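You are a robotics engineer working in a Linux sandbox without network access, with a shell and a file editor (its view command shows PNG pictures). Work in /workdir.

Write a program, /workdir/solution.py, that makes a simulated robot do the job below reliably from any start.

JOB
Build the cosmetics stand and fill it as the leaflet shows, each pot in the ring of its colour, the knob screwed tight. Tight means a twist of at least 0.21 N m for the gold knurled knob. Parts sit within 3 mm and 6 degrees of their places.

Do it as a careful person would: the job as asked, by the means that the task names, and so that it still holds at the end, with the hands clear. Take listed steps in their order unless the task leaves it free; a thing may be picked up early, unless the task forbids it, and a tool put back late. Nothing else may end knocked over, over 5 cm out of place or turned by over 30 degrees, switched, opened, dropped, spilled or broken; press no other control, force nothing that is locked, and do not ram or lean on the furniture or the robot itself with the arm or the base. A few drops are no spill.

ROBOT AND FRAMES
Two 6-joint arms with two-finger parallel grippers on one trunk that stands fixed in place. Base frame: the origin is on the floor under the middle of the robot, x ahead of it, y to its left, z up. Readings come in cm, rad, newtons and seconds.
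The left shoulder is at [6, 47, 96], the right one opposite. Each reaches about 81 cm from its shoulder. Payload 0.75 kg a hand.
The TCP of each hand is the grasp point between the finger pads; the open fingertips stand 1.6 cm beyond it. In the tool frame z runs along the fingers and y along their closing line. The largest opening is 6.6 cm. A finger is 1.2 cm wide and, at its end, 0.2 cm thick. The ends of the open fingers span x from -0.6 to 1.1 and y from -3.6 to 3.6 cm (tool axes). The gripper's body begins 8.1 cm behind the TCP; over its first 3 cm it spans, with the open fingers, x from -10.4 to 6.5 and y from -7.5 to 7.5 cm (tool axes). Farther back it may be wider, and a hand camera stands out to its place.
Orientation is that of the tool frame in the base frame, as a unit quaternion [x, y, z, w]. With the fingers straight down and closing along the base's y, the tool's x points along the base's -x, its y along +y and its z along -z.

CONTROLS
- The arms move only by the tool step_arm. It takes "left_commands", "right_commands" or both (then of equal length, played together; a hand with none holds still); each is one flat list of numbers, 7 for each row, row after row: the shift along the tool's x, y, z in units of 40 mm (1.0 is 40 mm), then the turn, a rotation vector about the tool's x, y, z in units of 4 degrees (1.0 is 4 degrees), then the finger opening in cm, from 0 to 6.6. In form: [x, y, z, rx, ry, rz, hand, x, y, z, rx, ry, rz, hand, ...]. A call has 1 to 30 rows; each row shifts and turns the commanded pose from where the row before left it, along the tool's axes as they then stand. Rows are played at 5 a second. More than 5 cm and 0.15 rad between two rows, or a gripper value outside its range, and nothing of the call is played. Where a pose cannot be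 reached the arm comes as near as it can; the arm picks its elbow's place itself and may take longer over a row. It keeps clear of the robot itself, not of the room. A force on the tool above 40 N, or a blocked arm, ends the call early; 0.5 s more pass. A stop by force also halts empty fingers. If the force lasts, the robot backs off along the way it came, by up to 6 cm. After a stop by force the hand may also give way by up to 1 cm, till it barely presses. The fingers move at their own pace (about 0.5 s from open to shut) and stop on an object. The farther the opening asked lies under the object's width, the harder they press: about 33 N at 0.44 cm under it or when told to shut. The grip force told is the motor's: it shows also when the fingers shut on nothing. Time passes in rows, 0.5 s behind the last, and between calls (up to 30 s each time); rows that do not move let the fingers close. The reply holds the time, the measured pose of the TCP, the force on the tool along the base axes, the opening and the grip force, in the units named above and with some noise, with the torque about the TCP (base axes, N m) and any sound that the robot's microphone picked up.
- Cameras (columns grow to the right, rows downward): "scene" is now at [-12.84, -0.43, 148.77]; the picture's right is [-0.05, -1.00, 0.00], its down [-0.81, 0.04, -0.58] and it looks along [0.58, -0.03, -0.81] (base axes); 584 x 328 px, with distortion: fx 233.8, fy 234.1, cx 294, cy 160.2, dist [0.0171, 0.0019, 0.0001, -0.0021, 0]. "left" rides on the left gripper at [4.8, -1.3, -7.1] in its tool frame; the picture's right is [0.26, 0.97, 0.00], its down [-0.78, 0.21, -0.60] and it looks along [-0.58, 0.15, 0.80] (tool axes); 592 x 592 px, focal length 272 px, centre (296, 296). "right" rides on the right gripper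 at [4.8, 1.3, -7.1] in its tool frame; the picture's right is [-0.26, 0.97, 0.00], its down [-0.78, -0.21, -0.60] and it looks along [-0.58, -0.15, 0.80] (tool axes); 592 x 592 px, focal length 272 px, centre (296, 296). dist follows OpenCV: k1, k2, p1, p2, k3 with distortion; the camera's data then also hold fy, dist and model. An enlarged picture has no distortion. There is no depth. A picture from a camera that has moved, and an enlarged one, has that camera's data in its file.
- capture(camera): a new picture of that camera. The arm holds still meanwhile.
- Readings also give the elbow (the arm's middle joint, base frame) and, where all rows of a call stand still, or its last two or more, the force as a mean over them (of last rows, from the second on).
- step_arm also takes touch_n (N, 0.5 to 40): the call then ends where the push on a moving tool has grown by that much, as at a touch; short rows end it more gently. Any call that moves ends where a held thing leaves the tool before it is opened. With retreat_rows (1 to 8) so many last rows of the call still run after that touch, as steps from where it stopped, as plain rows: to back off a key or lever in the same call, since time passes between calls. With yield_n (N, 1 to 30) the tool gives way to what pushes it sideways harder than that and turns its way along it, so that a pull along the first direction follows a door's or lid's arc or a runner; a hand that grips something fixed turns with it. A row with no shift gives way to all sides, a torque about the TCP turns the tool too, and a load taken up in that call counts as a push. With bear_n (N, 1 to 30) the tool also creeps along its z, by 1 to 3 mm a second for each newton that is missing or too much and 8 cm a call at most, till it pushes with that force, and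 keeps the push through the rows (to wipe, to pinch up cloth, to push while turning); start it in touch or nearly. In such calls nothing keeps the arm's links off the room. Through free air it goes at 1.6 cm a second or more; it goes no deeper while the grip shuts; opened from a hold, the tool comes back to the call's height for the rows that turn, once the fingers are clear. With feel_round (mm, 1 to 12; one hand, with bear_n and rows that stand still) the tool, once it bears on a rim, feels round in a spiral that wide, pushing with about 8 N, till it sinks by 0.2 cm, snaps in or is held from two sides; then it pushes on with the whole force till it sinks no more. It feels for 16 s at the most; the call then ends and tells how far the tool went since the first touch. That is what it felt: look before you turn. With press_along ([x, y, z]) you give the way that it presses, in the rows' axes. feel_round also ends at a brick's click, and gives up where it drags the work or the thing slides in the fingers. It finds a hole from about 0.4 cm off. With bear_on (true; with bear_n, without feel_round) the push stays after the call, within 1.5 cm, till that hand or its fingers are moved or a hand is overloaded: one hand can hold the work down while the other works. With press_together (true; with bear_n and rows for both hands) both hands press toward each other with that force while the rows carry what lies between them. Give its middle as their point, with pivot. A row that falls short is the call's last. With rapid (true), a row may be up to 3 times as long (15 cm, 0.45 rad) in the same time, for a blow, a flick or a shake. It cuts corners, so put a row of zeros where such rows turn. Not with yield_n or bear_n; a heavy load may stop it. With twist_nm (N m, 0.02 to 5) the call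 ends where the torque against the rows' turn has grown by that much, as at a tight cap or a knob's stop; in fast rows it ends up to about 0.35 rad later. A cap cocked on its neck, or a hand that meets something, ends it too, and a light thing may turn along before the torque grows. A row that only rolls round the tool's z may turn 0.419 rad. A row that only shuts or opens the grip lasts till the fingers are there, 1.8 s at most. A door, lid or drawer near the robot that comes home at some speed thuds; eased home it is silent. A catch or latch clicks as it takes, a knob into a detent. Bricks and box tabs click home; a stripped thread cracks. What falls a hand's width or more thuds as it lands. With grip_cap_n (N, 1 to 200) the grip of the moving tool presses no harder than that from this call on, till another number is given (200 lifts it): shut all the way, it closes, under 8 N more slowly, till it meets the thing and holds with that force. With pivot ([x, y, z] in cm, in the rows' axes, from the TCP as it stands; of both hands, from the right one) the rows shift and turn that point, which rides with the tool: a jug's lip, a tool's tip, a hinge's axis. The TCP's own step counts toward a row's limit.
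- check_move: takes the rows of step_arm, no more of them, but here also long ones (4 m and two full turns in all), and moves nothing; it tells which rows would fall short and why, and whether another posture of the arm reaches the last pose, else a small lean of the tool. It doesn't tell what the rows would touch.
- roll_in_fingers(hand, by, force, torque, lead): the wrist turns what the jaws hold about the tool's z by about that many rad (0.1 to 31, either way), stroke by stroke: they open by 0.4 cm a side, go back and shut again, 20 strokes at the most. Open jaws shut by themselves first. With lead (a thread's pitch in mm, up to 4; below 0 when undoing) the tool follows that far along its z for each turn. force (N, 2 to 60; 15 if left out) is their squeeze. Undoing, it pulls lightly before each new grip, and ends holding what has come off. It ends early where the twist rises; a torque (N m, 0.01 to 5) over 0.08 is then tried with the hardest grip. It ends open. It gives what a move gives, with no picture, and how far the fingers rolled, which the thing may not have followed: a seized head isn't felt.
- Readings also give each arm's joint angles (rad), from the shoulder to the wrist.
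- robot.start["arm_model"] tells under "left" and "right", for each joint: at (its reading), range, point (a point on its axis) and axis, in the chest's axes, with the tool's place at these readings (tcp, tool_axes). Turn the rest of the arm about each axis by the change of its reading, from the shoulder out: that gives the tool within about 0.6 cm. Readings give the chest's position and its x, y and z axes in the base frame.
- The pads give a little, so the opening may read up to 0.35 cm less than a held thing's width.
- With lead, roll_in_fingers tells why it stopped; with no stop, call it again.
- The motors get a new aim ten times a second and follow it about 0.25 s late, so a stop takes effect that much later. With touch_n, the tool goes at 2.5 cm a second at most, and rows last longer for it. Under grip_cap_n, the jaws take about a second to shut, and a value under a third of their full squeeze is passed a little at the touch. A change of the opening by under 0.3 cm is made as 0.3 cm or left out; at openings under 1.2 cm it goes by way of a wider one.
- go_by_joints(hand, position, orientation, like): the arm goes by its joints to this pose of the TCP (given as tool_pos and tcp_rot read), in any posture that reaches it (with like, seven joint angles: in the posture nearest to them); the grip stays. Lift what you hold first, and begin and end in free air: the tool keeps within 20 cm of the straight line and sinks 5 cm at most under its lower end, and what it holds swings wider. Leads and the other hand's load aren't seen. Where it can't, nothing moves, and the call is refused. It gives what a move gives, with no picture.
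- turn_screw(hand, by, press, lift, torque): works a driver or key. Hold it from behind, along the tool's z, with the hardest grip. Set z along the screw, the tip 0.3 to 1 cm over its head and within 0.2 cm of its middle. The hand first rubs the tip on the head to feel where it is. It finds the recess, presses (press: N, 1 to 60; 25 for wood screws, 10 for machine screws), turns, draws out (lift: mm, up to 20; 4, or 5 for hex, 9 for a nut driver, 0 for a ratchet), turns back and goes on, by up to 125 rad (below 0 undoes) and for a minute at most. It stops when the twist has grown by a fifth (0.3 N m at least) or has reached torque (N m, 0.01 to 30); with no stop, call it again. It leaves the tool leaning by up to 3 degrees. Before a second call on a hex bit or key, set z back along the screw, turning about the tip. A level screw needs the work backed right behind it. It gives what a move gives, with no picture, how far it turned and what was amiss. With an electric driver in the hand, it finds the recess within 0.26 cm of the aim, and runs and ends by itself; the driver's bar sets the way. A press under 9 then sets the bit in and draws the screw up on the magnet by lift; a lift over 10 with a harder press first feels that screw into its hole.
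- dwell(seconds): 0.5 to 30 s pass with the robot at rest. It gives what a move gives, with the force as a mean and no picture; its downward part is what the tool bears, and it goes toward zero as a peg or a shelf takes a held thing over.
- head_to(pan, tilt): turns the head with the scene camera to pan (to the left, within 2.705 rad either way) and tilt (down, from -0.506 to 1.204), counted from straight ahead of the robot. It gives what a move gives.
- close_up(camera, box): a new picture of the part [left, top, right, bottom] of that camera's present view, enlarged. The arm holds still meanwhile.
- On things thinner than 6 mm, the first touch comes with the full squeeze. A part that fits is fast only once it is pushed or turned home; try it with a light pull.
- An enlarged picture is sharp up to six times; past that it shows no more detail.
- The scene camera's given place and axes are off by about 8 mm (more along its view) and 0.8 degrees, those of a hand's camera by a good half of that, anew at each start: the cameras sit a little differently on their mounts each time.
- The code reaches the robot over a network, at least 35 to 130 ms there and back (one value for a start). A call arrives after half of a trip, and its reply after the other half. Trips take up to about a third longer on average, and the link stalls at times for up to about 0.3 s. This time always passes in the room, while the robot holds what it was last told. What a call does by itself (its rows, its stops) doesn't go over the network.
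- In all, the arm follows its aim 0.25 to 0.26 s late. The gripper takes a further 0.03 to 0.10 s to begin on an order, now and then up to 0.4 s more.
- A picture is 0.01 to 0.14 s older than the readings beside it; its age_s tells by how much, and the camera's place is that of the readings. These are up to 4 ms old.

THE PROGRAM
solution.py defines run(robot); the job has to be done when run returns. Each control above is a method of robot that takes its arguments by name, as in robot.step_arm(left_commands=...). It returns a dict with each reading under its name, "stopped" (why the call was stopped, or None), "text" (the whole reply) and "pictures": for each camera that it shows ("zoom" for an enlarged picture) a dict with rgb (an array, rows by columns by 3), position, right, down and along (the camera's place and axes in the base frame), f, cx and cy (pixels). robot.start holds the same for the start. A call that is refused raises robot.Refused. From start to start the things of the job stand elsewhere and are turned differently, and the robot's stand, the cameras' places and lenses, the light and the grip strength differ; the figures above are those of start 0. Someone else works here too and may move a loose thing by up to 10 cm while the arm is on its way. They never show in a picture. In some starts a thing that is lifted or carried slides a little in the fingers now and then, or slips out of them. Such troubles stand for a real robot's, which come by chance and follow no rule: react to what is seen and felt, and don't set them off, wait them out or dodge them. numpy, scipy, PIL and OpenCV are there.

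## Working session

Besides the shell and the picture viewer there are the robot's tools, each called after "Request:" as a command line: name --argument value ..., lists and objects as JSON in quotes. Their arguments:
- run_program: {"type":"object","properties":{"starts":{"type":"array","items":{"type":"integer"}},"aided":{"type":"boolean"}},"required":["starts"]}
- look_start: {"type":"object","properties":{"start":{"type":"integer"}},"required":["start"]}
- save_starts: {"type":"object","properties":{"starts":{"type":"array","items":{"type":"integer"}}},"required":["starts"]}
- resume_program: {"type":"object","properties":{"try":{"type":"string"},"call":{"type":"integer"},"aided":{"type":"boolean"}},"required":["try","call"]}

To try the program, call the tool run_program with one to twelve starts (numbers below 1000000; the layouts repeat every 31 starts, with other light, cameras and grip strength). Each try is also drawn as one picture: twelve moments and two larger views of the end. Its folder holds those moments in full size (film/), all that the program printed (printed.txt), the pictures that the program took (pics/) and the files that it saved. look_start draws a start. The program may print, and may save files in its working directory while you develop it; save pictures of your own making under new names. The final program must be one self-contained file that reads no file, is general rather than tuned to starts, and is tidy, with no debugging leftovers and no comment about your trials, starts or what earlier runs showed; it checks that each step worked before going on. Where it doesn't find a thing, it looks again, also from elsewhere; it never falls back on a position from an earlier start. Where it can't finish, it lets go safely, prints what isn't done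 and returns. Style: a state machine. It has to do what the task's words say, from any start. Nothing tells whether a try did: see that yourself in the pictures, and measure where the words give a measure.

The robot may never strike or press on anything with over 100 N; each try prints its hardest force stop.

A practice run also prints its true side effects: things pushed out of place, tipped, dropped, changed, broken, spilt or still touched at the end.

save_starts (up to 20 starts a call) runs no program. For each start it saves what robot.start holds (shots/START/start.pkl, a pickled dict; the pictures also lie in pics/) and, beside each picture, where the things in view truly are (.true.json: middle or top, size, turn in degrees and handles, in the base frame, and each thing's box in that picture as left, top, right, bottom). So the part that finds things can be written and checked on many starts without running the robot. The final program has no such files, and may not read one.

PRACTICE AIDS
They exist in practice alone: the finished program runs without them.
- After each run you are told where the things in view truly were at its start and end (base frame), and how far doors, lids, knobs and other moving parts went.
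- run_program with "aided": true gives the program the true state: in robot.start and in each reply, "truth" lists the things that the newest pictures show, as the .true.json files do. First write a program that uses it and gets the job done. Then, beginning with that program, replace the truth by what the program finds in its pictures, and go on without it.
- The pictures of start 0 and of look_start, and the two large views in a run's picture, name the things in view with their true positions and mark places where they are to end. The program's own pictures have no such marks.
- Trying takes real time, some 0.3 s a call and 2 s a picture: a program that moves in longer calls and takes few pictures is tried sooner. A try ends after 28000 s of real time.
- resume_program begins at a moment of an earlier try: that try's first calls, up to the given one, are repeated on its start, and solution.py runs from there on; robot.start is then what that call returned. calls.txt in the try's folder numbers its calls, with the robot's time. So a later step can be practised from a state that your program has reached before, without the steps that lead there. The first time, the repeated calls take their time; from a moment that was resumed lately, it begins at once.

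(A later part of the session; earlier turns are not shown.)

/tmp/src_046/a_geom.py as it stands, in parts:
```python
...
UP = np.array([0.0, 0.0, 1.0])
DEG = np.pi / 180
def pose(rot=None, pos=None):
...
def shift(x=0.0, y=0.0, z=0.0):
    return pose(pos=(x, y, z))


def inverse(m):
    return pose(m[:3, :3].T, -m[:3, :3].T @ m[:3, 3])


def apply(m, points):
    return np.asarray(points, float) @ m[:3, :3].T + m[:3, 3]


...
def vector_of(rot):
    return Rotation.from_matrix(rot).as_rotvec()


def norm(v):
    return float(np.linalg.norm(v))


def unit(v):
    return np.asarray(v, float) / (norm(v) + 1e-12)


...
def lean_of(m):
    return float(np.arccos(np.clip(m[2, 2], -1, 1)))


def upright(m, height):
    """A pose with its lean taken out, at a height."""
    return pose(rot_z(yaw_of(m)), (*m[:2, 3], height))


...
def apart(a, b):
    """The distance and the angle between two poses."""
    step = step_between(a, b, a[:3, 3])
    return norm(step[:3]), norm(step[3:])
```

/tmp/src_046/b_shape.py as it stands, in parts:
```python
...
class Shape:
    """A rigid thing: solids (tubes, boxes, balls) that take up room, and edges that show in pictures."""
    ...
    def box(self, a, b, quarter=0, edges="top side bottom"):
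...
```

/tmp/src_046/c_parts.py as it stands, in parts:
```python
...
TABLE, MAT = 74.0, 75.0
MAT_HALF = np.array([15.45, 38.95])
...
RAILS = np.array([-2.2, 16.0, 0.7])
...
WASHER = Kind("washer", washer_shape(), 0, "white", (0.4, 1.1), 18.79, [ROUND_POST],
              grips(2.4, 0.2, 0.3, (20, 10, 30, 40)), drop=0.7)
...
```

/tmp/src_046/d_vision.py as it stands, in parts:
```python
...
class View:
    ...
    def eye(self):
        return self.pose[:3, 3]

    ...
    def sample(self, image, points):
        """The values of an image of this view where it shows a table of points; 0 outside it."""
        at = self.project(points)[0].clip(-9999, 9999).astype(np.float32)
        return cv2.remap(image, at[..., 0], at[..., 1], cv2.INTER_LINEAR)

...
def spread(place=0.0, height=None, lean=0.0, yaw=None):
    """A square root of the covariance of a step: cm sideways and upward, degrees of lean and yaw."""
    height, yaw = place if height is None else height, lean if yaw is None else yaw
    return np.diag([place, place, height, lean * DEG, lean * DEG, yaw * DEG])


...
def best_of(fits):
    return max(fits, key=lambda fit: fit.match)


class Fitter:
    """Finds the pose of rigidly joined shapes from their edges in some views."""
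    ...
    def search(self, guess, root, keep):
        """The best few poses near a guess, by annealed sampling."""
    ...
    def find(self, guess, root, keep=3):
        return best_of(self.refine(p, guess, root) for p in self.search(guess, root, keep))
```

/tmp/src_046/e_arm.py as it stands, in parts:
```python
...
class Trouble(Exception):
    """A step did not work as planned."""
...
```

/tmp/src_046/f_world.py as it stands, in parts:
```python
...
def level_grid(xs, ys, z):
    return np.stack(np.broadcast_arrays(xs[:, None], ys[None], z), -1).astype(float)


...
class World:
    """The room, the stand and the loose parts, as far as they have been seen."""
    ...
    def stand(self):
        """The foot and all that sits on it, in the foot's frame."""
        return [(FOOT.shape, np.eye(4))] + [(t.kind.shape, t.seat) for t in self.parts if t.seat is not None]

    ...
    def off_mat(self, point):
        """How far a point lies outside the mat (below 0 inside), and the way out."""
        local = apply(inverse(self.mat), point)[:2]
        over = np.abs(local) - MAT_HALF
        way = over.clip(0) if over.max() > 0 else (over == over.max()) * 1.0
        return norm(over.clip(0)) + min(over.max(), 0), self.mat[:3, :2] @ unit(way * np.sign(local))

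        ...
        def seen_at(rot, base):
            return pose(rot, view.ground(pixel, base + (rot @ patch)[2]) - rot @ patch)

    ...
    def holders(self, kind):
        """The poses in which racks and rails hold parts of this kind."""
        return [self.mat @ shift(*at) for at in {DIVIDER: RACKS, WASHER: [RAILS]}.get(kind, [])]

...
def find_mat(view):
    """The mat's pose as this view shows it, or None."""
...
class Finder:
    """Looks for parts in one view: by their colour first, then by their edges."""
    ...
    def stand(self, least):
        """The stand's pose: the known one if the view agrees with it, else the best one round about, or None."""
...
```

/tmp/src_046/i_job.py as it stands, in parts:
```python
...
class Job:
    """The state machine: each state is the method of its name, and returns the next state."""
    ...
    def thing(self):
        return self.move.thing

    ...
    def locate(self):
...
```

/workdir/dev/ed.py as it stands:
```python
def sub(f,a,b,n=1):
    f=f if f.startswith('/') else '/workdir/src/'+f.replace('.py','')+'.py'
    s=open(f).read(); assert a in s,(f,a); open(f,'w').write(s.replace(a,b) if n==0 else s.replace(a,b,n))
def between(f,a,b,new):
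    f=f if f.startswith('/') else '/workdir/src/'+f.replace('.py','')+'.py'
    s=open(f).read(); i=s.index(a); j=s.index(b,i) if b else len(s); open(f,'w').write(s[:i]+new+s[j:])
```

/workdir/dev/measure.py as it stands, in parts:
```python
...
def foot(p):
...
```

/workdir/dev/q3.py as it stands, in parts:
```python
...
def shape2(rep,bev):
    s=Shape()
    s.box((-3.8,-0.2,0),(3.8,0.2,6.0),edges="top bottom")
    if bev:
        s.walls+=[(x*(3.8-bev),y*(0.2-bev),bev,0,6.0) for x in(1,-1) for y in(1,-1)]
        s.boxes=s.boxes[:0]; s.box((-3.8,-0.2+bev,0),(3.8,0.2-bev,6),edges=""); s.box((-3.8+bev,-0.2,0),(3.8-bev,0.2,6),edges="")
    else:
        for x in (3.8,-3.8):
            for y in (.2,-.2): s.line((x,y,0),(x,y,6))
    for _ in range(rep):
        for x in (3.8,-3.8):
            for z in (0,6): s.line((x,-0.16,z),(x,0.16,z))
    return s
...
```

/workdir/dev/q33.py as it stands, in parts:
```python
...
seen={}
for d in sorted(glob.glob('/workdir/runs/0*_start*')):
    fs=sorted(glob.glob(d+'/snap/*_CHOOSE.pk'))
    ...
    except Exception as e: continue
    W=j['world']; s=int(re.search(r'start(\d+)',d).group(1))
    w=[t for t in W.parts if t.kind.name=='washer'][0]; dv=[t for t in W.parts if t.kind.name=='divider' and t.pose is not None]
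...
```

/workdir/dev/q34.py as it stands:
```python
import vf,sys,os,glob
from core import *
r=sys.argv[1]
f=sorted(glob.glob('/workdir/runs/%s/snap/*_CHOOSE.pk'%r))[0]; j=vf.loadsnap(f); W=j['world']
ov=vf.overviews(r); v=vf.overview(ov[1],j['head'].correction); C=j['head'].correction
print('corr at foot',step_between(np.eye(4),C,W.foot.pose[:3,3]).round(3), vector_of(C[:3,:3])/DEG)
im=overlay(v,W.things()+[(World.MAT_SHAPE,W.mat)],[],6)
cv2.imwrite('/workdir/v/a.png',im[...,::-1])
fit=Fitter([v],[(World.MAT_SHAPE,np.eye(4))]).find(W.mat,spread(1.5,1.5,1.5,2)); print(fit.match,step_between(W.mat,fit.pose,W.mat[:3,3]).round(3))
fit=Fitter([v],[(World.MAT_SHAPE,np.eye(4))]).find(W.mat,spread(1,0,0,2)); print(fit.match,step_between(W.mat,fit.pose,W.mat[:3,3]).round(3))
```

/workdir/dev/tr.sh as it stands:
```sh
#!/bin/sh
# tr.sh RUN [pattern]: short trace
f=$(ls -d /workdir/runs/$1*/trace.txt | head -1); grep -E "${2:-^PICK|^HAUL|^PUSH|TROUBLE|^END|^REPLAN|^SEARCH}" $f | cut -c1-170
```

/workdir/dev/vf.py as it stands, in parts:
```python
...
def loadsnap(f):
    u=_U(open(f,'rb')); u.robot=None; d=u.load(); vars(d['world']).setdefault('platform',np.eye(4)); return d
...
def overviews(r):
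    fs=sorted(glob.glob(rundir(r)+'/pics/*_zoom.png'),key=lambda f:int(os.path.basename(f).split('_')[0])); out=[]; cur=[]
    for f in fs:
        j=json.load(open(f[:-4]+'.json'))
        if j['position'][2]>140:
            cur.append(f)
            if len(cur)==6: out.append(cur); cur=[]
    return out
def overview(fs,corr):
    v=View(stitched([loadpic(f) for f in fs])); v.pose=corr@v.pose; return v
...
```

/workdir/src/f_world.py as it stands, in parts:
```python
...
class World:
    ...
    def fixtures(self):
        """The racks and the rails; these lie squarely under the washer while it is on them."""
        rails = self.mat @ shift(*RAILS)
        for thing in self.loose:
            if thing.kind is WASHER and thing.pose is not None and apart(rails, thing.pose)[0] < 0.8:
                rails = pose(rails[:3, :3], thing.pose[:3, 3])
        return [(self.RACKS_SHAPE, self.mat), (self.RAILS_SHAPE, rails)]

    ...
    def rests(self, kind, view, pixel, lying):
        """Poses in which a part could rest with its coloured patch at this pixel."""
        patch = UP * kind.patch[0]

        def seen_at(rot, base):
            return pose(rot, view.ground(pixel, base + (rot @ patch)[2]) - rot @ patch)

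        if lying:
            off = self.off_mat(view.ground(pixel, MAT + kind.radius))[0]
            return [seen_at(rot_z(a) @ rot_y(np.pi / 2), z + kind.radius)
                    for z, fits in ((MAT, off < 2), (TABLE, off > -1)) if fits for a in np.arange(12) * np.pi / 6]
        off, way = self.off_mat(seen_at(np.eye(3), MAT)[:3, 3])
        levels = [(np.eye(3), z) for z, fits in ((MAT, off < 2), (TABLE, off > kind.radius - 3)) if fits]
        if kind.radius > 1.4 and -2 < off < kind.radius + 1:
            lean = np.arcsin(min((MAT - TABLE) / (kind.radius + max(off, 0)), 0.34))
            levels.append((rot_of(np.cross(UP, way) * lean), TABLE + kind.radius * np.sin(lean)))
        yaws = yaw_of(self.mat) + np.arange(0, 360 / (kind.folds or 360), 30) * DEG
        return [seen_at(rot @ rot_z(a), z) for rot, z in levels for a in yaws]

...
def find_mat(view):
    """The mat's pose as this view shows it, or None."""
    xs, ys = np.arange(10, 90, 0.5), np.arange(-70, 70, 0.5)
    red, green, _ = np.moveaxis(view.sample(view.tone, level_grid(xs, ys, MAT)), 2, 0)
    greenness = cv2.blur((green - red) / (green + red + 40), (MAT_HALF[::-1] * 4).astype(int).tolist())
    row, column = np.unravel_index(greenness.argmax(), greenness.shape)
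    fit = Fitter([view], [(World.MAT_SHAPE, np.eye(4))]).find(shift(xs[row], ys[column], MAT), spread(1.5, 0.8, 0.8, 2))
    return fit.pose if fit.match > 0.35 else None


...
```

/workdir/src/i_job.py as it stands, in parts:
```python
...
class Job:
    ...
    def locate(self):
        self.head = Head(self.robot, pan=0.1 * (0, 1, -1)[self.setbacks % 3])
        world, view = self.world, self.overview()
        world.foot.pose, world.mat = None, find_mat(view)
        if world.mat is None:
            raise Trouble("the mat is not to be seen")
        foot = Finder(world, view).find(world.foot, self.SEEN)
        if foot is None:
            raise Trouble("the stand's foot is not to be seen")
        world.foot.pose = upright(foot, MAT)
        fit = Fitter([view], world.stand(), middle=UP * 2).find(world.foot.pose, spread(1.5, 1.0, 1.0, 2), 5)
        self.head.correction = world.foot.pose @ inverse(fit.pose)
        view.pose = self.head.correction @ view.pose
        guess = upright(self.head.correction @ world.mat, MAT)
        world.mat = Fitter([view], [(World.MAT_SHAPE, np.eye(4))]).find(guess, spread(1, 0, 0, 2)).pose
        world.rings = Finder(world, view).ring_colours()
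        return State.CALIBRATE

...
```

View /workdir/v/a.png

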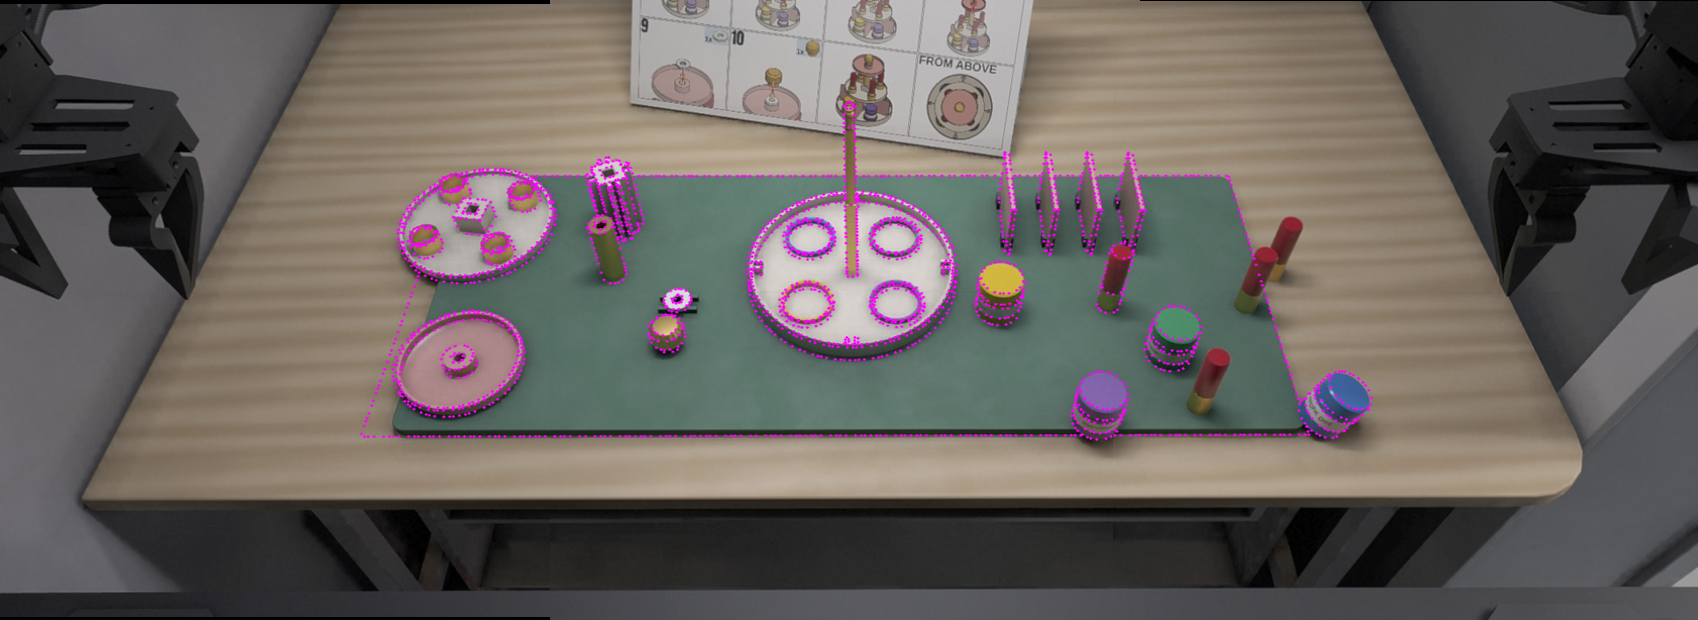

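```bash
cd /workdir/dev; sed -n 1,130p ../src/b_shape.py; sed -n 1,118p ../src/a_geom.py; cat ../src/g_cal.py
```

```text
# ------------------------------------------------------------------ shapes

class Shape:
    """A rigid thing: solids (tubes, boxes, balls) that take up room, and edges that show in pictures."""

    PITCH = 0.06
    SKIN = 0.02

    def __init__(self, balls=()):
        self.tubes, self.boxes, self.balls = np.zeros((0, 6)), np.zeros((0, 2, 3)), np.reshape(balls, (-1, 4))
        self.marks, self.walls, self.paints = np.zeros((0, 6)), [], []

    def line(self, a, b):
        a, b = np.array(a, float), np.array(b, float)
        n = int(norm(b - a) / self.PITCH + 1.37)
        t = (np.arange(n)[:, None] + 0.5) / n
        self.marks = np.r_[self.marks, np.c_[a + (b - a) * t, np.tile(unit(b - a), (n, 1))]]

    def loop(self, corners):
        for a, b in zip(corners, np.roll(corners, 1, axis=0)):
            self.line(a, b)

    def square(self, half, z):
        self.loop([(half, half, z), (-half, half, z), (-half, -half, z), (half, -half, z)])

    def circle(self, r, z, at=(0, 0)):
        n = int(2 * np.pi * r / self.PITCH + 1.37)
        a = np.arange(n) * 2 * np.pi / n
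        c, s = np.cos(a), np.sin(a)
        self.marks = np.r_[self.marks, np.c_[at[0] + r * c, at[1] + r * s, np.full(n, z), -s, c, np.zeros(n)]]

    def tube(self, inner, outer, low, high, at=(0, 0), outline=True):
        self.tubes = np.r_[self.tubes, [(*at, inner, outer, low, high)]]
        if outline:
            self.walls.append((*at, outer, low, high))

    def box(self, a, b, quarter=0, edges="top side bottom"):
        ends = np.array([a, b]) @ rot_z(quarter * np.pi / 2).T
        lo, hi = ends.min(0), ends.max(0)
        self.boxes = np.r_[self.boxes, [(lo, hi)]]
        ring = np.array([(lo[0], lo[1], 0), (hi[0], lo[1], 0), (hi[0], hi[1], 0), (lo[0], hi[1], 0)])
        bottom, top = ring + lo[2] * UP, ring + hi[2] * UP
        if "top" in edges:
            self.loop(top)
        if "bottom" in edges:
            self.loop(bottom)
        if "side" in edges:
            for p, q in zip(bottom, top):
                self.line(p, q)

    def paint(self, colour, start, end):
        """Notes the colour of a round surface that runs from one (radius, height) to another."""
        share, a = (np.arange(60) + 0.5) / 60, np.arange(60) * 2.39996
        r, z = (np.array(start) + share[:, None] * np.subtract(end, start)).T
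        self.paints.append((colour, np.c_[r * np.cos(a), r * np.sin(a), z]))

    @cached_property
    def bounds(self):
        """The lowest and the highest corner of a box round all solids."""
        x, y, _, r, low, high = self.tubes.T
        ends = np.r_[np.c_[x - r, y - r, low], np.c_[x + r, y + r, high], self.boxes.reshape(-1, 3),
                     self.balls[:, :3] - self.balls[:, 3:], self.balls[:, :3] + self.balls[:, 3:]]
        return np.array([ends.min(0), ends.max(0)])

    def distance(self, points, within=np.inf):
        """Each point's distance from the solids; beyond `within` it may be told too small."""
        out = box_distance(points, self.bounds[None])[:, 0]
        near = out < within
        if near.any():
            p = points[near]
            x, y, inner, outer, low, high = self.tubes.T
            r = np.hypot(p[:, :1] - x, p[:, 1:2] - y)
            side = np.maximum(np.where(inner > 0, inner - r, -np.inf), r - outer)
            end = np.maximum(low - p[:, 2:], p[:, 2:] - high)
            tubes = np.hypot(side.clip(0), end.clip(0)) + np.maximum(side, end).clip(max=0)
            balls = np.linalg.norm(p[:, None] - self.balls[:, :3], axis=2) - self.balls[:, 3]
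            out[near] = np.c_[tubes, box_distance(p, self.boxes), balls].min(1)
        return out

    def edges(self, eye):
        """Points and tangents of all edges, with the outlines of round walls as seen from eye."""
        out = [self.marks]
        for x, y, r, low, high in self.walls:
            n = int((high - low) / self.PITCH + 1.37)
            z = low + (high - low) * (np.arange(n) + 0.5) / n
            to_eye = eye[:2] - (x, y)
            half = np.arccos(min(r / (norm(to_eye) + 1e-9), 1.0))
            for a in bearing(to_eye) + np.array([half, -half]):
                rows = np.tile([x + r * np.cos(a), y + r * np.sin(a), 0, 0, 0, 1.0], (n, 1))
                rows[:, 2] = z
                out.append(rows)
        return np.concatenate(out)

    def hides(self, points, eye, skin=SKIN):
        """Which points this shape hides from eye; a skin below 0 makes its solids larger."""
        ray = eye - points
        ray[np.abs(ray) < 1e-9] = 1e-9
        hidden = crosses(points, ray, self.bounds[None], min(skin, 0))
        if not hidden.any():
            return hidden
        p, ray = points[hidden], ray[hidden]
        x, y, inner, outer, low, high = self.tubes.T
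        ta, tb = (low + skin - p[:, 2:]) / ray[:, 2:], (high - skin - p[:, 2:]) / ray[:, 2:]
        px, py, a = p[:, :1] - x, p[:, 1:2] - y, ray[:, :1] ** 2 + ray[:, 1:2] ** 2
        mid = -(px * ray[:, :1] + py * ray[:, 1:2]) / a
        miss = px ** 2 + py ** 2 - mid ** 2 * a
        wide = np.sqrt(np.maximum((outer - skin) ** 2 - miss, 0) / a)
        bore = np.sqrt(np.maximum(np.where(inner > 0, inner + skin, 0) ** 2 - miss, 0) / a)
        enter = np.maximum(np.minimum(ta, tb), mid - wide).clip(0)
        leave = np.minimum(np.maximum(ta, tb), mid + wide).clip(max=1)
        by_tubes = ((enter < leave) & ((enter < mid - bore) | (leave > mid + bore))).any(1)
        to_balls = self.balls[:, :3] - p[:, None]
        along = ((to_balls * ray[:, None]).sum(2) / (ray ** 2).sum(1, keepdims=True)).clip(0, 1)
        by_balls = (np.linalg.norm(to_balls - along[..., None] * ray[:, None], axis=2) < self.balls[:, 3] - skin).any(1)
        hidden[hidden] = by_tubes | by_balls | crosses(p, ray, self.boxes, skin)
        return hidden


def box_distance(points, boxes):
    out = np.maximum(boxes[:, 0] - points[:, None], points[:, None] - boxes[:, 1])
    return np.linalg.norm(out.clip(0), axis=2) + out.max(2, initial=-np.inf).clip(max=0)


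def crosses(points, rays, boxes, skin):
    """Which of the stretches from points along rays pass through any of the boxes."""
    ta = (boxes[:, 0] + skin - points[:, None]) / rays[:, None]
    tb = (boxes[:, 1] - skin - points[:, None]) / rays[:, None]
    return (np.minimum(ta, tb).max(2, initial=0) < np.maximum(ta, tb).min(2, initial=1)).any(1)
from collections import Counter
from contextlib import suppress
from copy import copy
from dataclasses import dataclass, field
from enum import Enum, auto
from functools import cache, cached_property
from itertools import chain, permutations, product

import cv2
import numpy as np
from scipy.optimize import least_squares
from scipy.spatial.transform import Rotation

# ------------------------------------------------------------------ frames
# Lengths are in cm, angles in rad; a pose is a 4 x 4 matrix.

UP = np.array([0.0, 0.0, 1.0])
DEG = np.pi / 180


def pose(rot=None, pos=None):
    m = np.eye(4)
    if rot is not None:
        m[:3, :3] = rot
    if pos is not None:
        m[:3, 3] = pos
    return m


def shift(x=0.0, y=0.0, z=0.0):
    return pose(pos=(x, y, z))


def inverse(m):
    return pose(m[:3, :3].T, -m[:3, :3].T @ m[:3, 3])


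def apply(m, points):
    return np.asarray(points, float) @ m[:3, :3].T + m[:3, 3]


def rot_y(a):
    c, s = np.cos(a), np.sin(a)
    return np.array([[c, 0, s], [0, 1, 0], [-s, 0, c]])


def rot_z(a):
    c, s = np.cos(a), np.sin(a)
    return np.array([[c, -s, 0], [s, c, 0], [0, 0, 1]])


def spin(a):
    return pose(rot_z(a))


def rot_of(vector):
    return cv2.Rodrigues(np.asarray(vector, float))[0]


def vector_of(rot):
    return Rotation.from_matrix(rot).as_rotvec()


def norm(v):
    return float(np.linalg.norm(v))


def unit(v):
    return np.asarray(v, float) / (norm(v) + 1e-12)


def wrap(a, period=2 * np.pi):
    return (a + period / 2) % period - period / 2


def bearing(v):
    return float(np.arctan2(v[1], v[0]))


def yaw_of(m):
    return float(np.arctan2(m[1, 0] - m[0, 1], m[0, 0] + m[1, 1]))


def lean_of(m):
    return float(np.arccos(np.clip(m[2, 2], -1, 1)))


def upright(m, height):
    """A pose with its lean taken out, at a height."""
    return pose(rot_z(yaw_of(m)), (*m[:2, 3], height))


def turn_onto(a, b):
    """The least rotation that takes direction a to direction b."""
    axis = np.cross(a, b)
    return rot_of(unit(axis) * np.arctan2(norm(axis), np.dot(a, b)))


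def nudged(m, step, about):
    """Pose m shifted by step[:3] and turned by step[3:] about a point, all in the outer frame."""
    rot = rot_of(step[3:])
    return pose(rot, about + step[:3] - rot @ about) @ m


def step_between(a, b, about):
    """The step for which nudged(a, step, about) is b."""
    d = b @ inverse(a)
    return np.r_[apply(d, about) - about, vector_of(d[:3, :3])]


def blend(a, b, share):
    return nudged(a, step_between(a, b, a[:3, 3]) * share, a[:3, 3])


def apart(a, b):
    """The distance and the angle between two poses."""
    step = step_between(a, b, a[:3, 3])
    return norm(step[:3]), norm(step[3:])


# ------------------------------------------------------------------ calibration

class Calibration:
    """Finds from views of the stand's foot how an arm differs from its readings.

    The unknowns are the offsets of the six joints, the seat of the camera and the seat of the shoulder.
    """

    SPREAD = np.r_[np.array([1.5, 1, 1, 3, 3, 3]) * DEG, [0.5] * 3, [0.5 * DEG] * 3, [1.0] * 3, [0.7 * DEG] * 3]
    NOISE = np.r_[[0.02] * 3, [0.05 * DEG] * 3]
    MIDDLE = UP * 2

    def __init__(self, arm, foot):
        self.arm, self.foot, self.sightings, self.errors = arm, foot, [], np.zeros(18)

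    def camera(self, read_joints, errors):
        tool = nudged(self.arm.read.tool(read_joints + errors[:6]), errors[12:], self.arm.read.base[:3, 3])
        return tool @ pose(rot_of(errors[9:12]), errors[6:9]) @ self.arm.mount

    def viewpoints(self, is_free, count):
        """Free postures whose views of the foot together tell the most."""
        arm, rng, middle, options = self.arm, np.random.default_rng(0), apply(self.foot, self.MIDDLE), []
        for _ in range(8000):
            ray = -rot_z(rng.uniform(0, 2 * np.pi)) @ rot_y(rng.uniform(0.1, 1.0))[:, 2]
            turn = turn_onto(UP, ray) @ rot_z(rng.uniform(0, 2 * np.pi)) @ rot_y(rng.uniform(0, 0.4))
            camera = pose(turn @ rot_z(rng.uniform(0, 2 * np.pi)), middle - ray * rng.uniform(27, 44))
            tool = camera @ inverse(arm.mount)
            q = arm.posture(tool)
            if arm.reaches(tool, 2.0) and np.abs(q[[3, 5]]).max() < 2 and is_free(q):
                effects = np.array([step_between(camera, self.camera(q, e / 100), middle) * 100 / self.NOISE
                                    for e in np.diag(self.SPREAD)])
                options.append((q, effects @ effects.T))
            if len(options) == 120:
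                break
        known, chosen = np.eye(18), []
        while options and len(chosen) < count:
            q, gain = options.pop(np.argmax([np.linalg.slogdet(known + gain)[1] for _, gain in options]))
            known = known + gain
            chosen.append(q)
        return chosen

    def misses(self, errors):
        return np.array([step_between(self.foot, self.camera(q, errors) @ seen, apply(self.foot, self.MIDDLE))
                         for q, seen in self.sightings]) / self.NOISE

    def add(self, view, foot):
        """Takes in the foot's pose as the arm's latest view gave it, and puts the arm right."""
        self.sightings.append((self.arm.read.posture(self.arm.read_pose), inverse(view.pose) @ foot))
        self.errors = errors = least_squares(lambda e: np.r_[self.misses(e).ravel(), e / self.SPREAD], self.errors,
                                             x_scale=self.SPREAD, loss="soft_l1", f_scale=1.5).x
        self.arm.offsets, self.arm.mount_error = errors[:6], pose(rot_of(errors[9:12]), errors[6:9])
        self.arm.base = nudged(self.arm.read.base, errors[12:], self.arm.read.base[:3, 3])

    def agreeing(self):
        """The number of views that the result explains."""
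        return int((np.abs(self.misses(self.errors)).max(1) < 6).sum()) if self.sightings else 0
```

```bash
cd /workdir/dev; cat > q35.py <<'EOF'
import vf,sys,os,glob,re
from core import *
def mat2():
    s = Shape(); s.box((*-MAT_HALF, TABLE - MAT), (*MAT_HALF, 0), edges="top bottom"); return s
M2=mat2()
runs={}
for d in sorted(glob.glob('/workdir/runs/0*_start*')):
    fs=sorted(glob.glob(d+'/snap/*_CHOOSE.pk'))
    if fs and int(os.path.basename(fs[0])[:4])<120: runs[int(re.search(r'start(\d+)',d).group(1))]=(d,fs[0])
I=np.eye(4)
for s,(d,f) in sorted(runs.items()):
    if sys.argv[1:] and str(s) not in sys.argv[1:]: continue
    try: j=vf.loadsnap(f)
    except Exception: continue
    W=j['world']; C=j['head'].correction; r=os.path.basename(d)
    v=vf.overview(vf.overviews(r)[0],I); P0=v.pose.copy()
    def score(C2):
        v.pose=C2@P0; mv=C2@inverse(C)
        m=Fitter([v],[(M2,I)]).find(upright(mv@W.mat,MAT),spread(1,0,0,2))
        ft=Fitter([v],W.stand(),middle=UP*2).find(upright(mv@W.foot.pose,MAT),spread(1,0,0,2))
        return m,ft
    a=score(C)
    v.pose=P0; g=inverse(C)@W.mat; g=upright(g,MAT)
    along=np.r_[unit(g[:3,3]-v.eye)*2.0,0,0,0]
    root=np.c_[spread(1.5,.8,.8,2),along]
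    m=Fitter([v],[(M2,I)]).find(g,root,5)
    CB=upright(m.pose,MAT)@inverse(m.pose); b=score(CB)
    d_=lambda C2:norm(apply(inverse(C2),[0,0,0])*0+ (C2@P0)[:3,3]-(C2@inverse(C)@W.foot.pose)[:3,3])
    hA=(C@P0)[2,3]; hB=(CB@P0)[2,3]
    ff=Fitter([v],W.stand(),middle=UP*2).find(b[1].pose,spread(.5,.5,.4,1),3)
    print(s,'A mat %.2f foot %.2f | B mat %.2f foot %.2f | height given %.1f A %.1f B %.1f tilt diff'%(a[0].match,a[1].match,b[0].match,b[1].match,P0[2,3],hA,hB),(vector_of((CB@inverse(C))[:3,:3])/DEG).round(2)[:2],'free foot %.2f dz %.2f'%(ff.match,ff.pose[2,3]-MAT),flush=True)
EOF
python3 q35.py 2>&1 | tail -40
```

```text
0 A mat 0.77 foot 0.79 | B mat 0.77 foot 0.79 | height given 149.2 A 150.0 B 150.0 tilt diff [-0.09 -0.05] free foot 0.79 dz -0.04
1 A mat 0.80 foot 0.81 | B mat 0.81 foot 0.80 | height given 149.2 A 148.5 B 148.3 tilt diff [ 0.01 -0.12] free foot 0.81 dz -0.03
2 A mat 0.80 foot 0.83 | B mat 0.81 foot 0.83 | height given 149.2 A 149.7 B 149.7 tilt diff [-0.05  0.04] free foot 0.83 dz -0.06
3 A mat 0.46 foot 0.80 | B mat 0.55 foot 0.59 | height given 149.2 A 148.9 B 151.9 tilt diff [-0.05  0.8 ] free foot 0.59 dz 0.32
4 A mat 0.83 foot 0.82 | B mat 0.84 foot 0.82 | height given 149.2 A 149.3 B 149.3 tilt diff [-0.07  0.05] free foot 0.82 dz -0.06
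20 A mat 0.82 foot 0.80 | B mat 0.83 foot 0.80 | height given 149.2 A 148.9 B 148.7 tilt diff [-0.   -0.08] free foot 0.80 dz -0.05
21 A mat 0.71 foot 0.83 | B mat 0.71 foot 0.83 | height given 149.2 A 149.1 B 149.0 tilt diff [-0.05  0.02] free foot 0.83 dz -0.03
22 A mat 0.76 foot 0.81 | B mat 0.77 foot 0.81 | height given 149.2 A 148.5 B 148.4 tilt diff [ 0.03 -0.05] free foot 0.81 dz -0.04
23 A mat 0.81 foot 0.85 | B mat 0.81 foot 0.85 | height given 149.2 A 150.7 B 150.7 tilt diff [-0.11  0.08] free foot 0.85 dz -0.07
24 A mat 0.71 foot 0.81 | B mat 0.72 foot 0.81 | height given 149.2 A 149.7 B 149.5 tilt diff [ 0.01 -0.05] free foot 0.81 dz -0.08
25 A mat 0.72 foot 0.88 | B mat 0.73 foot 0.88 | height given 149.2 A 147.7 B 147.8 tilt diff [-0.03  0.15] free foot 0.88 dz -0.04
26 A mat 0.73 foot 0.82 | B mat 0.73 foot 0.82 | height given 149.2 A 149.3 B 149.3 tilt diff [-0.04  0.  ] free foot 0.82 dz -0.06
27 A mat 0.74 foot 0.81 | B mat 0.76 foot 0.82 | height given 149.2 A 148.5 B 148.0 tilt diff [ 0.07 -0.29] free foot 0.82 dz -0.02
28 A mat 0.83 foot 0.79 | B mat 0.83 foot 0.79 | height given 149.2 A 150.5 B 150.5 tilt diff [-0.02 -0.03] free foot 0.79 dz -0.05
29 A mat 0.79 foot 0.80 | B mat 0.79 foot 0.80 | height given 149.2 A 149.1 B 149.0 tilt diff [-0.04 -0.01] free foot 0.80 dz -0.03
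30 A mat 0.76 foot 0.84 | B mat 0.77 foot 0.84 | height given 149.2 A 149.1 B 149.1 tilt diff [0.05 0.02] free foot 0.84 dz -0.06
33 A mat 0.83 foot 0.81 | B mat 0.83 foot 0.80 | height given 149.2 A 149.0 B 148.8 tilt diff [ 0.04 -0.11] free foot 0.81 dz -0.04
34 A mat 0.48 foot 0.83 | B mat 0.59 foot 0.59 | height given 149.2 A 148.6 B 151.0 tilt diff [ 0.07 -0.16] free foot 0.61 dz 0.65
35 A mat 0.80 foot 0.82 | B mat 0.80 foot 0.83 | height given 149.2 A 149.1 B 149.0 tilt diff [-0.06 -0.01] free foot 0.83 dz -0.05
36 A mat 0.76 foot 0.77 | B mat 0.76 foot 0.78 | height given 149.2 A 149.1 B 149.1 tilt diff [-0.02 -0.03] free foot 0.78 dz 0.01
37 A mat 0.81 foot 0.82 | B mat 0.81 foot 0.81 | height given 149.2 A 150.2 B 150.1 tilt diff [ 0.04 -0.03] free foot 0.81 dz -0.04
38 A mat 0.77 foot 0.85 | B mat 0.77 foot 0.85 | height given 149.2 A 149.8 B 149.8 tilt diff [-0.02  0.1 ] free foot 0.85 dz -0.06
39 A mat 0.80 foot 0.83 | B mat 0.81 foot 0.83 | height given 149.2 A 149.8 B 149.9 tilt diff [-0.09  0.13] free foot 0.83 dz -0.10
40 A mat 0.81 foot 0.84 | B mat 0.82 foot 0.83 | height given 149.2 A 150.4 B 150.5 tilt diff [-0.03  0.08] free foot 0.84 dz -0.06
41 A mat 0.84 foot 0.83 | B mat 0.86 foot 0.83 | height given 149.2 A 149.7 B 149.8 tilt diff [-0.09  0.12] free foot 0.83 dz -0.11
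42 A mat 0.64 foot 0.64 | B mat 0.86 foot 0.80 | height given 149.2 A 148.6 B 151.2 tilt diff [-0.19  0.49] free foot 0.80 dz -0.03
43 A mat 0.75 foot 0.80 | B mat 0.76 foot 0.80 | height given 149.2 A 149.5 B 149.5 tilt diff [ 0.07 -0.01] free foot 0.80 dz -0.04
45 A mat 0.81 foot 0.82 | B mat 0.81 foot 0.82 | height given 149.2 A 148.4 B 148.2 tilt diff [ 0.06 -0.05] free foot 0.82 dz -0.04
46 A mat 0.79 foot 0.80 | B mat 0.78 foot 0.80 | height given 149.2 A 149.8 B 149.8 tilt diff [0.04 0.06] free foot 0.80 dz -0.07
47 A mat 0.80 foot 0.84 | B mat 0.81 foot 0.84 | height given 149.2 A 149.5 B 149.5 tilt diff [-0.01  0.04] free foot 0.84 dz -0.06
54 A mat 0.77 foot 0.82 | B mat 0.77 foot 0.82 | height given 149.2 A 149.7 B 149.7 tilt diff [-0.04  0.03] free foot 0.82 dz -0.03
```

```bash
cd /workdir/dev; python3 q34.py $(basename $(ls -d ../runs/*start34 | tail -1)); sh tr.sh 047_start36 "LOCATE|TROUBLE|CALIB"; sh tr.sh 047_start37 "TROUBLE"; sh tr.sh 047_start38 "TROUBLE";  sh tr.sh 047_start39 "TROUBLE"; sh tr.sh 047_start43 "TROUBLE"; sh tr.sh 047_start47 "TROUBLE"
```

```text
corr at foot [ 0.241  0.026 -0.34  -0.001 -0.005  0.   ] [-0.05799953 -0.27305212  0.01392919]
0.7914029708440499 [ 0.492 -0.486 -1.161 -0.002  0.007 -0.001]
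0.6128181842055207 [0.001 0.001 0.    0.    0.    0.   ]
LOCATE c9 t9 real11 
  TROUBLE the stand's foot is not to be seen
LOCATE c27 t21 real31 
  TROUBLE the stand's foot is not to be seen
LOCATE c45 t32 real48 
CALIBRATE c53 t33 real59 
  TROUBLE the divider does not come to rest over its place
  TROUBLE the hand does not get to the green pot
  TROUBLE the divider is not in its place
  TROUBLE the stand is not where it was
  TROUBLE the hand does not get to the spacer
  TROUBLE the left arm stopped: stopped in row 13 (left hand): the force on the tool passed its limit at 40 N (the readings are from after the stop); the commanded pose i
```

View /workdir/v/a.png

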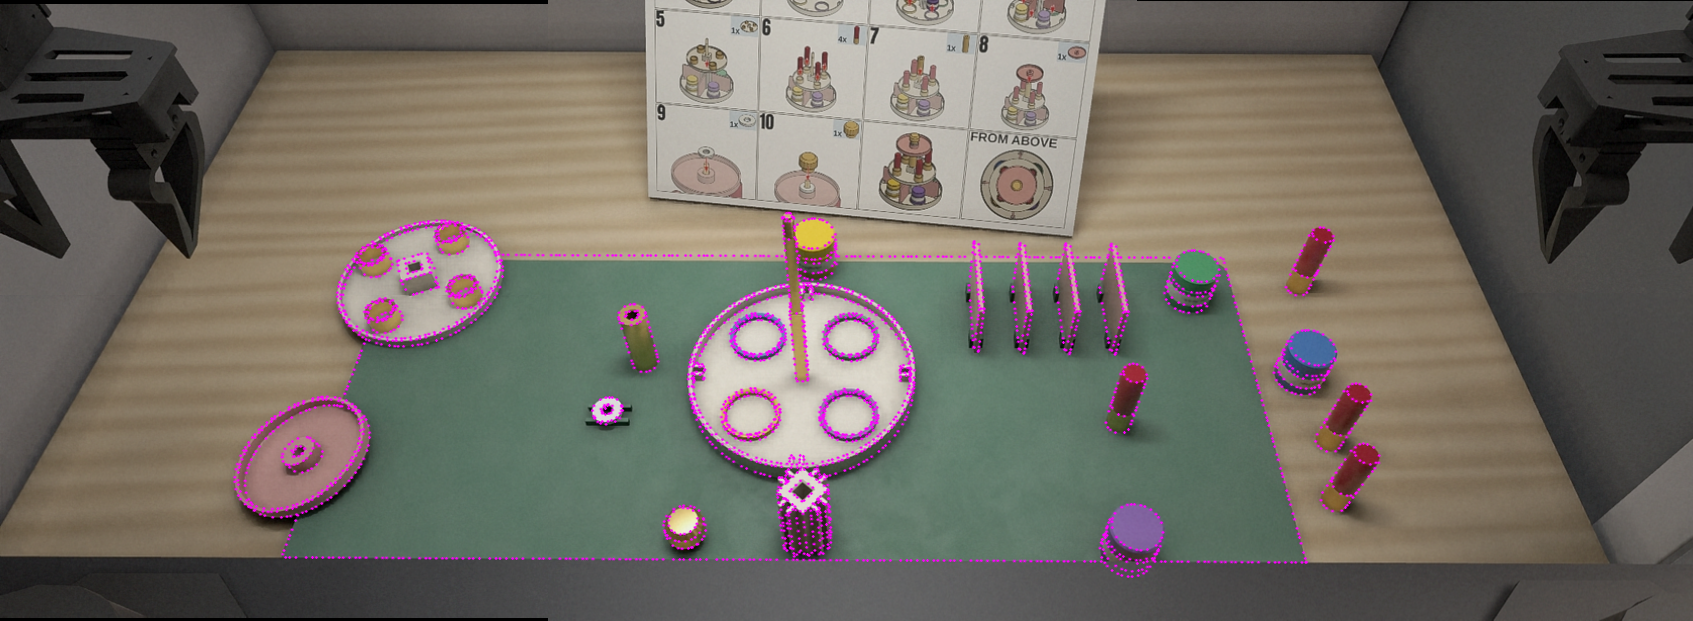

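```bash
cd /workdir/dev; cat > q36.py <<'EOF'
import vf,sys,os,glob,re
from core import *
I=np.eye(4)
runs={}
for d in sorted(glob.glob('/workdir/runs/0*_start*')):
    fs=sorted(glob.glob(d+'/snap/*_CHOOSE.pk'))
    if fs and int(os.path.basename(fs[0])[:4])<140: runs[int(re.search(r'start(\d+)',d).group(1))]=(d,fs[0])
for s,(d,f) in sorted(runs.items()):
    if sys.argv[1:] and str(s) not in sys.argv[1:]: continue
    r=os.path.basename(d)
    for k in range(3 if s==36 else 1):
        v=vf.overview(vf.overviews(r)[k],I); W=World(); W.mat=find_mat(v); Finder.log=[]
        foot=Finder(W,v).find(W.foot,.45)
        print(s,'mat',W.mat[:3,3].round(1),round(lean_of(W.mat)/DEG,1),'best',[(l[2],l[3],l[4][:3,3].round(1).tolist()) for l in sorted(Finder.log,key=lambda l:-l[2])[:2]],len(Finder.log))
EOF
python3 q36.py 36 42 2>&1 | tail
```

```text
36 mat [  6.7 -68.   74.5] 0.1 best [] 0
36 mat [  6.6 -68.6  74.4] 0.2 best [] 0
36 mat [52.1  0.9 75.7] 0.6 best [(0.75, 0.75, [48.6, 0.9, 75.0]), (0.72, 0.72, [48.5, 0.9, 75.0])] 18
42 mat [49.3  3.3 74.1] 0.9 best [(0.6, 0.6, [50.2, 2.3, 75.0]), (0.6, 0.6, [50.3, 2.3, 75.0])] 18
```

```bash
cd /workdir/dev; cat > q37.py <<'EOF'
import vf,sys,os,glob,re
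from core import *
I=np.eye(4)
runs={}
for d in sorted(glob.glob('/workdir/runs/0*_start*')):
    fs=sorted(glob.glob(d+'/snap/*_CHOOSE.pk'))
    if fs and int(os.path.basename(fs[0])[:4])<140: runs[int(re.search(r'start(\d+)',d).group(1))]=(d,fs[0])
for s,(d,f) in sorted(runs.items()):
    r=os.path.basename(d); view=vf.overview(vf.overviews(r)[0],I)
    try: W=vf.loadsnap(f)['world']
    except Exception: continue
    xs, ys = np.arange(10, 90, 0.5), np.arange(-70, 70, 0.5)
    red, green, _ = np.moveaxis(view.sample(view.tone, level_grid(xs, ys, MAT)), 2, 0)
    g=(green - red) / (green + red + 40)
    if s==36: cv2.imwrite('/workdir/v/a.png',np.vstack([cv2.resize(view.rgb[...,::-1],(1120,410)),cv2.resize(cv2.cvtColor((128+g[::-1,::-1]*800).clip(0,255).astype(np.uint8),cv2.COLOR_GRAY2BGR),(1120,640))]))
    g=(g-np.median(g[green>0]))*(green>0)
    G = cv2.blur(g, (MAT_HALF[::-1] * 4).astype(int).tolist(),borderType=cv2.BORDER_CONSTANT)
    row, column = np.unravel_index(G.argmax(), G.shape)
    print(s,(np.array([xs[row],ys[column]])-W.mat[:2,3]).round(1),end=' | ')
EOF
python3 q37.py 2>&1 | tail
```

```text
0 [-0.2 -0.6] | 1 [ 0.3 -0.6] | 2 [-0.3 -0.4] | 3 [-0.6 -0.1] | 4 [-0.5 -0.2] | 20 [-0.2 -0.2] | 21 [-0.3 -0.1] | 22 [-0.3  0.1] | 23 [-0. -0.] | 24 [ 0.  -0.4] | 25 [ 0.7 -0.6] | 26 [-0.1 -0.1] | 27 [-0.8 -0.8] | 28 [0.1 0.2] | 29 [-0.3 -0.5] | 30 [0.  0.1] | 33 [-0.2  0.3] | 34 [-0.7 -0.5] | 35 [-0.6 -0.6] | 36 [-0.1 -0.4] | 37 [-0.4 -0. ] | 38 [0.3 0.2] | 39 [-0.3 -0.4] | 40 [-0.3 -0.3] | 41 [-0.3 -0.5] | 42 [-0.1  0. ] | 43 [-0.4  0.1] | 45 [-0.3 -0.4] | 46 [-0.1  0.2] | 47 [-0.2 -0.1] | 54 [-0.2  0.1] | 
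```

View /workdir/v/a.png

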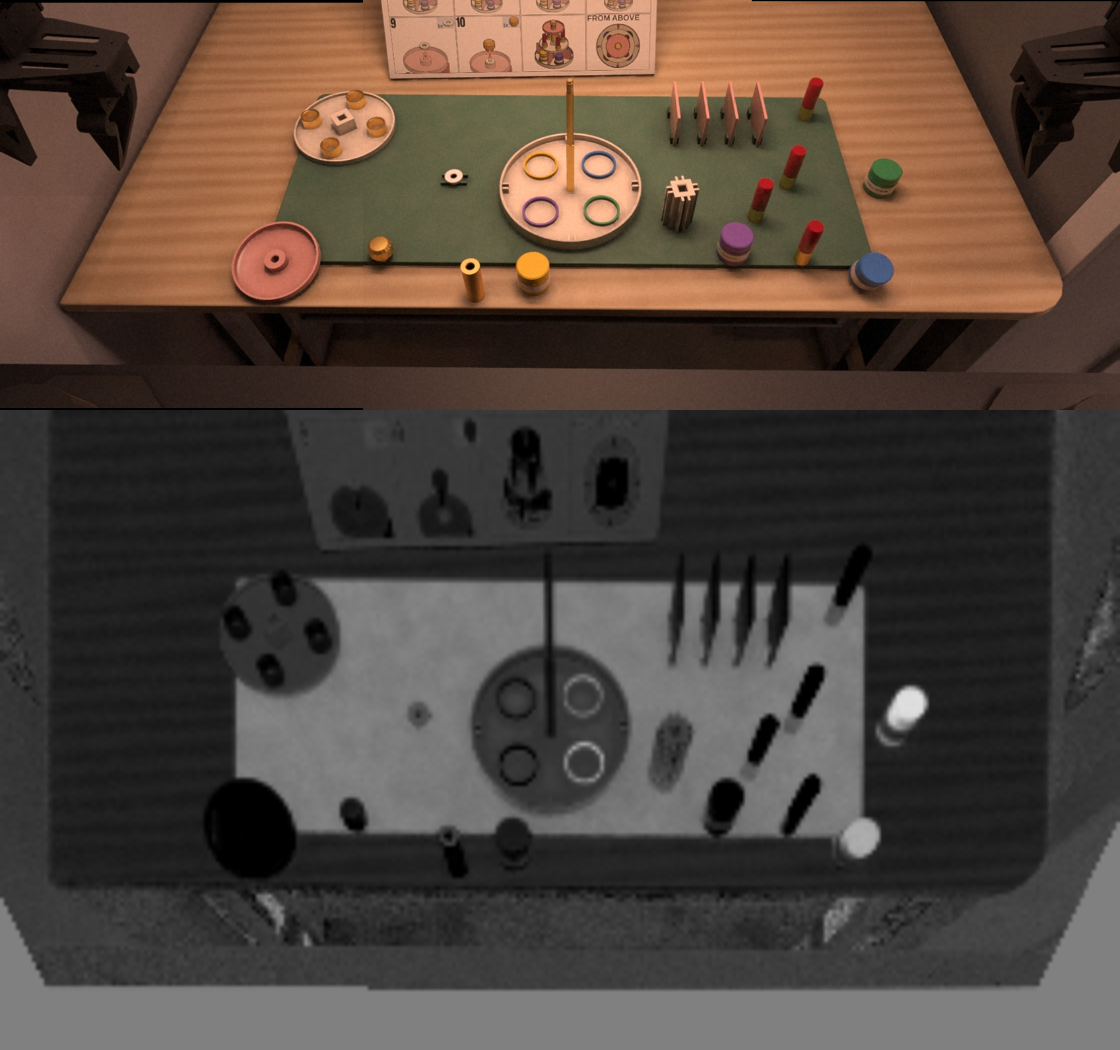

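```bash
cd /workdir/dev; cat > e1.py <<'EOF'
from ed import *
sub('f_world','''    greenness = cv2.blur((green - red) / (green + red + 40), (MAT_HALF[::-1] * 4).astype(int).tolist())
''','''    greenness, shown = (green - red) / (green + red + 40), green > 0
    greenness = cv2.blur((greenness - np.median(greenness[shown])) * shown, (MAT_HALF[::-1] * 4).astype(int).tolist(),
                         borderType=cv2.BORDER_CONSTANT)
''')
sub('f_world','''    fit = Fitter([view], [(World.MAT_SHAPE, np.eye(4))]).find(shift(xs[row], ys[column], MAT), spread(1.5, 0.8, 0.8, 2))
''','''    fit = Fitter([view], [(World.MAT_SHAPE, np.eye(4))]).find(shift(xs[row], ys[column], MAT), spread(1.5, 0.8, 0.8, 2))
''')
sub('i_job','''        foot = Finder(world, view).find(world.foot, self.SEEN)
        if foot is None:
            raise Trouble("the stand's foot is not to be seen")
        world.foot.pose = upright(foot, MAT)
        fit = Fitter([view], world.stand(), middle=UP * 2).find(world.foot.pose, spread(1.5, 1.0, 1.0, 2), 5)
''','''        foot = Finder(world, view).find(world.foot, 0.8 * self.SEEN)
        if foot is None:
            raise Trouble("the stand's foot is not to be seen")
        fitter, ray = Fitter([view], world.stand(), middle=UP * 2), unit(foot[:3, 3] - view.eye)
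        fit = best_of(fitter.find(shift(*ray * far) @ foot, spread(1.2, 0.8, 1.0, 2)) for far in np.arange(-4.5, 5, 1.5))
        if fit.match < self.SEEN + 0.1:
            raise Trouble("the stand's foot is not to be seen well")
        world.foot.pose = upright(foot, MAT)
''')
sub('f_world','''        if lying:
            off = self.off_mat(view.ground''','''        on_rails = seen_at(np.eye(3), MAT + RAILS[2])
        if kind is WASHER and norm((on_rails - self.holders(kind)[0])[:3, 3]) < 2.5:
            return [on_rails]
        if lying:
            off = self.off_mat(view.ground''')
sub('f_world','''            if thing.kind is WASHER and thing.pose is not None and apart(rails, thing.pose)[0] < 0.8:
''','''            if thing.kind is WASHER and thing.pose is not None and norm((thing.pose - rails)[:3, 3] * (1, 1, 5)) < 2.5:
''')
EOF
python3 e1.py; cat > q38.py <<'EOF'
import vf,sys,os,glob,re
from core import *
I=np.eye(4)
runs={}
for d in sorted(glob.glob('/workdir/runs/0*_start*')):
    fs=sorted(glob.glob(d+'/snap/*_CHOOSE.pk'))
    if fs and int(os.path.basename(fs[0])[:4])<140: runs[int(re.search(r'start(\d+)',d).group(1))]=(d,fs[0])
import time
for s,(d,f) in sorted(runs.items()):
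    if sys.argv[1:] and str(s) not in sys.argv[1:]: continue
    r=os.path.basename(d); view=vf.overview(vf.overviews(r)[0],I)
    J=Job.__new__(Job); J.world=World(); J.setbacks=0; J.robot=None; J.overview=lambda:view
    import core; core.Head=lambda *a,**k:type('H',(),{})()
    t=time.time(); J.locate(); W=J.world
    m=Fitter([view],[(World.MAT_SHAPE,I)]).find(W.mat,spread(.2,0,0,.2)).match; ft=Fitter([view],W.stand(),middle=UP*2).find(W.foot.pose,spread(.1,0,0,.2)).match
    print(s,'%.2f %.2f h%.1f %.0fs'%(m,ft,view.eye[2],time.time()-t),end=' | ',flush=True)
EOF
python3 q38.py 2>&1 | tail
```

```text
0 0.81 0.79 h149.8 1s | 1 0.80 0.81 h149.0 1s | 2 0.85 0.83 h149.8 1s | 3 0.60 0.80 h148.9 2s | 4 0.84 0.82 h149.2 2s | 20 0.87 0.80 h148.7 1s | 21 0.75 0.83 h149.0 1s | 22 0.84 0.81 h148.3 3s | 23 0.81 0.85 h150.7 4s | 24 0.78 0.81 h149.5 2s | 25 0.76 0.88 h147.8 3s | 26 0.73 0.82 h149.5 3s | 27 0.78 0.82 h147.9 3s | 28 0.76 0.79 h150.8 3s | 29 0.82 0.80 h149.0 2s | 30 0.75 0.84 h149.5 2s | 33 0.84 0.81 h148.7 2s | 34 0.62 0.83 h148.5 2s | 35 0.85 0.83 h149.1 2s | 36 0.78 0.78 h149.0 4s | 37 0.83 0.82 h150.2 4s | 38 0.82 0.85 h149.8 4s | 39 0.80 0.83 h149.9 1s | 40 0.83 0.84 h150.6 3s | 41 0.86 0.83 h149.5 1s | 42 0.87 0.80 h151.0 3s | 43 0.82 0.80 h149.5 2s | 45 0.86 0.82 h148.4 3s | 46 0.80 0.81 h149.9 4s | 47 0.80 0.84 h149.7 2s | 54 0.79 0.82 h149.7 2s | 
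```

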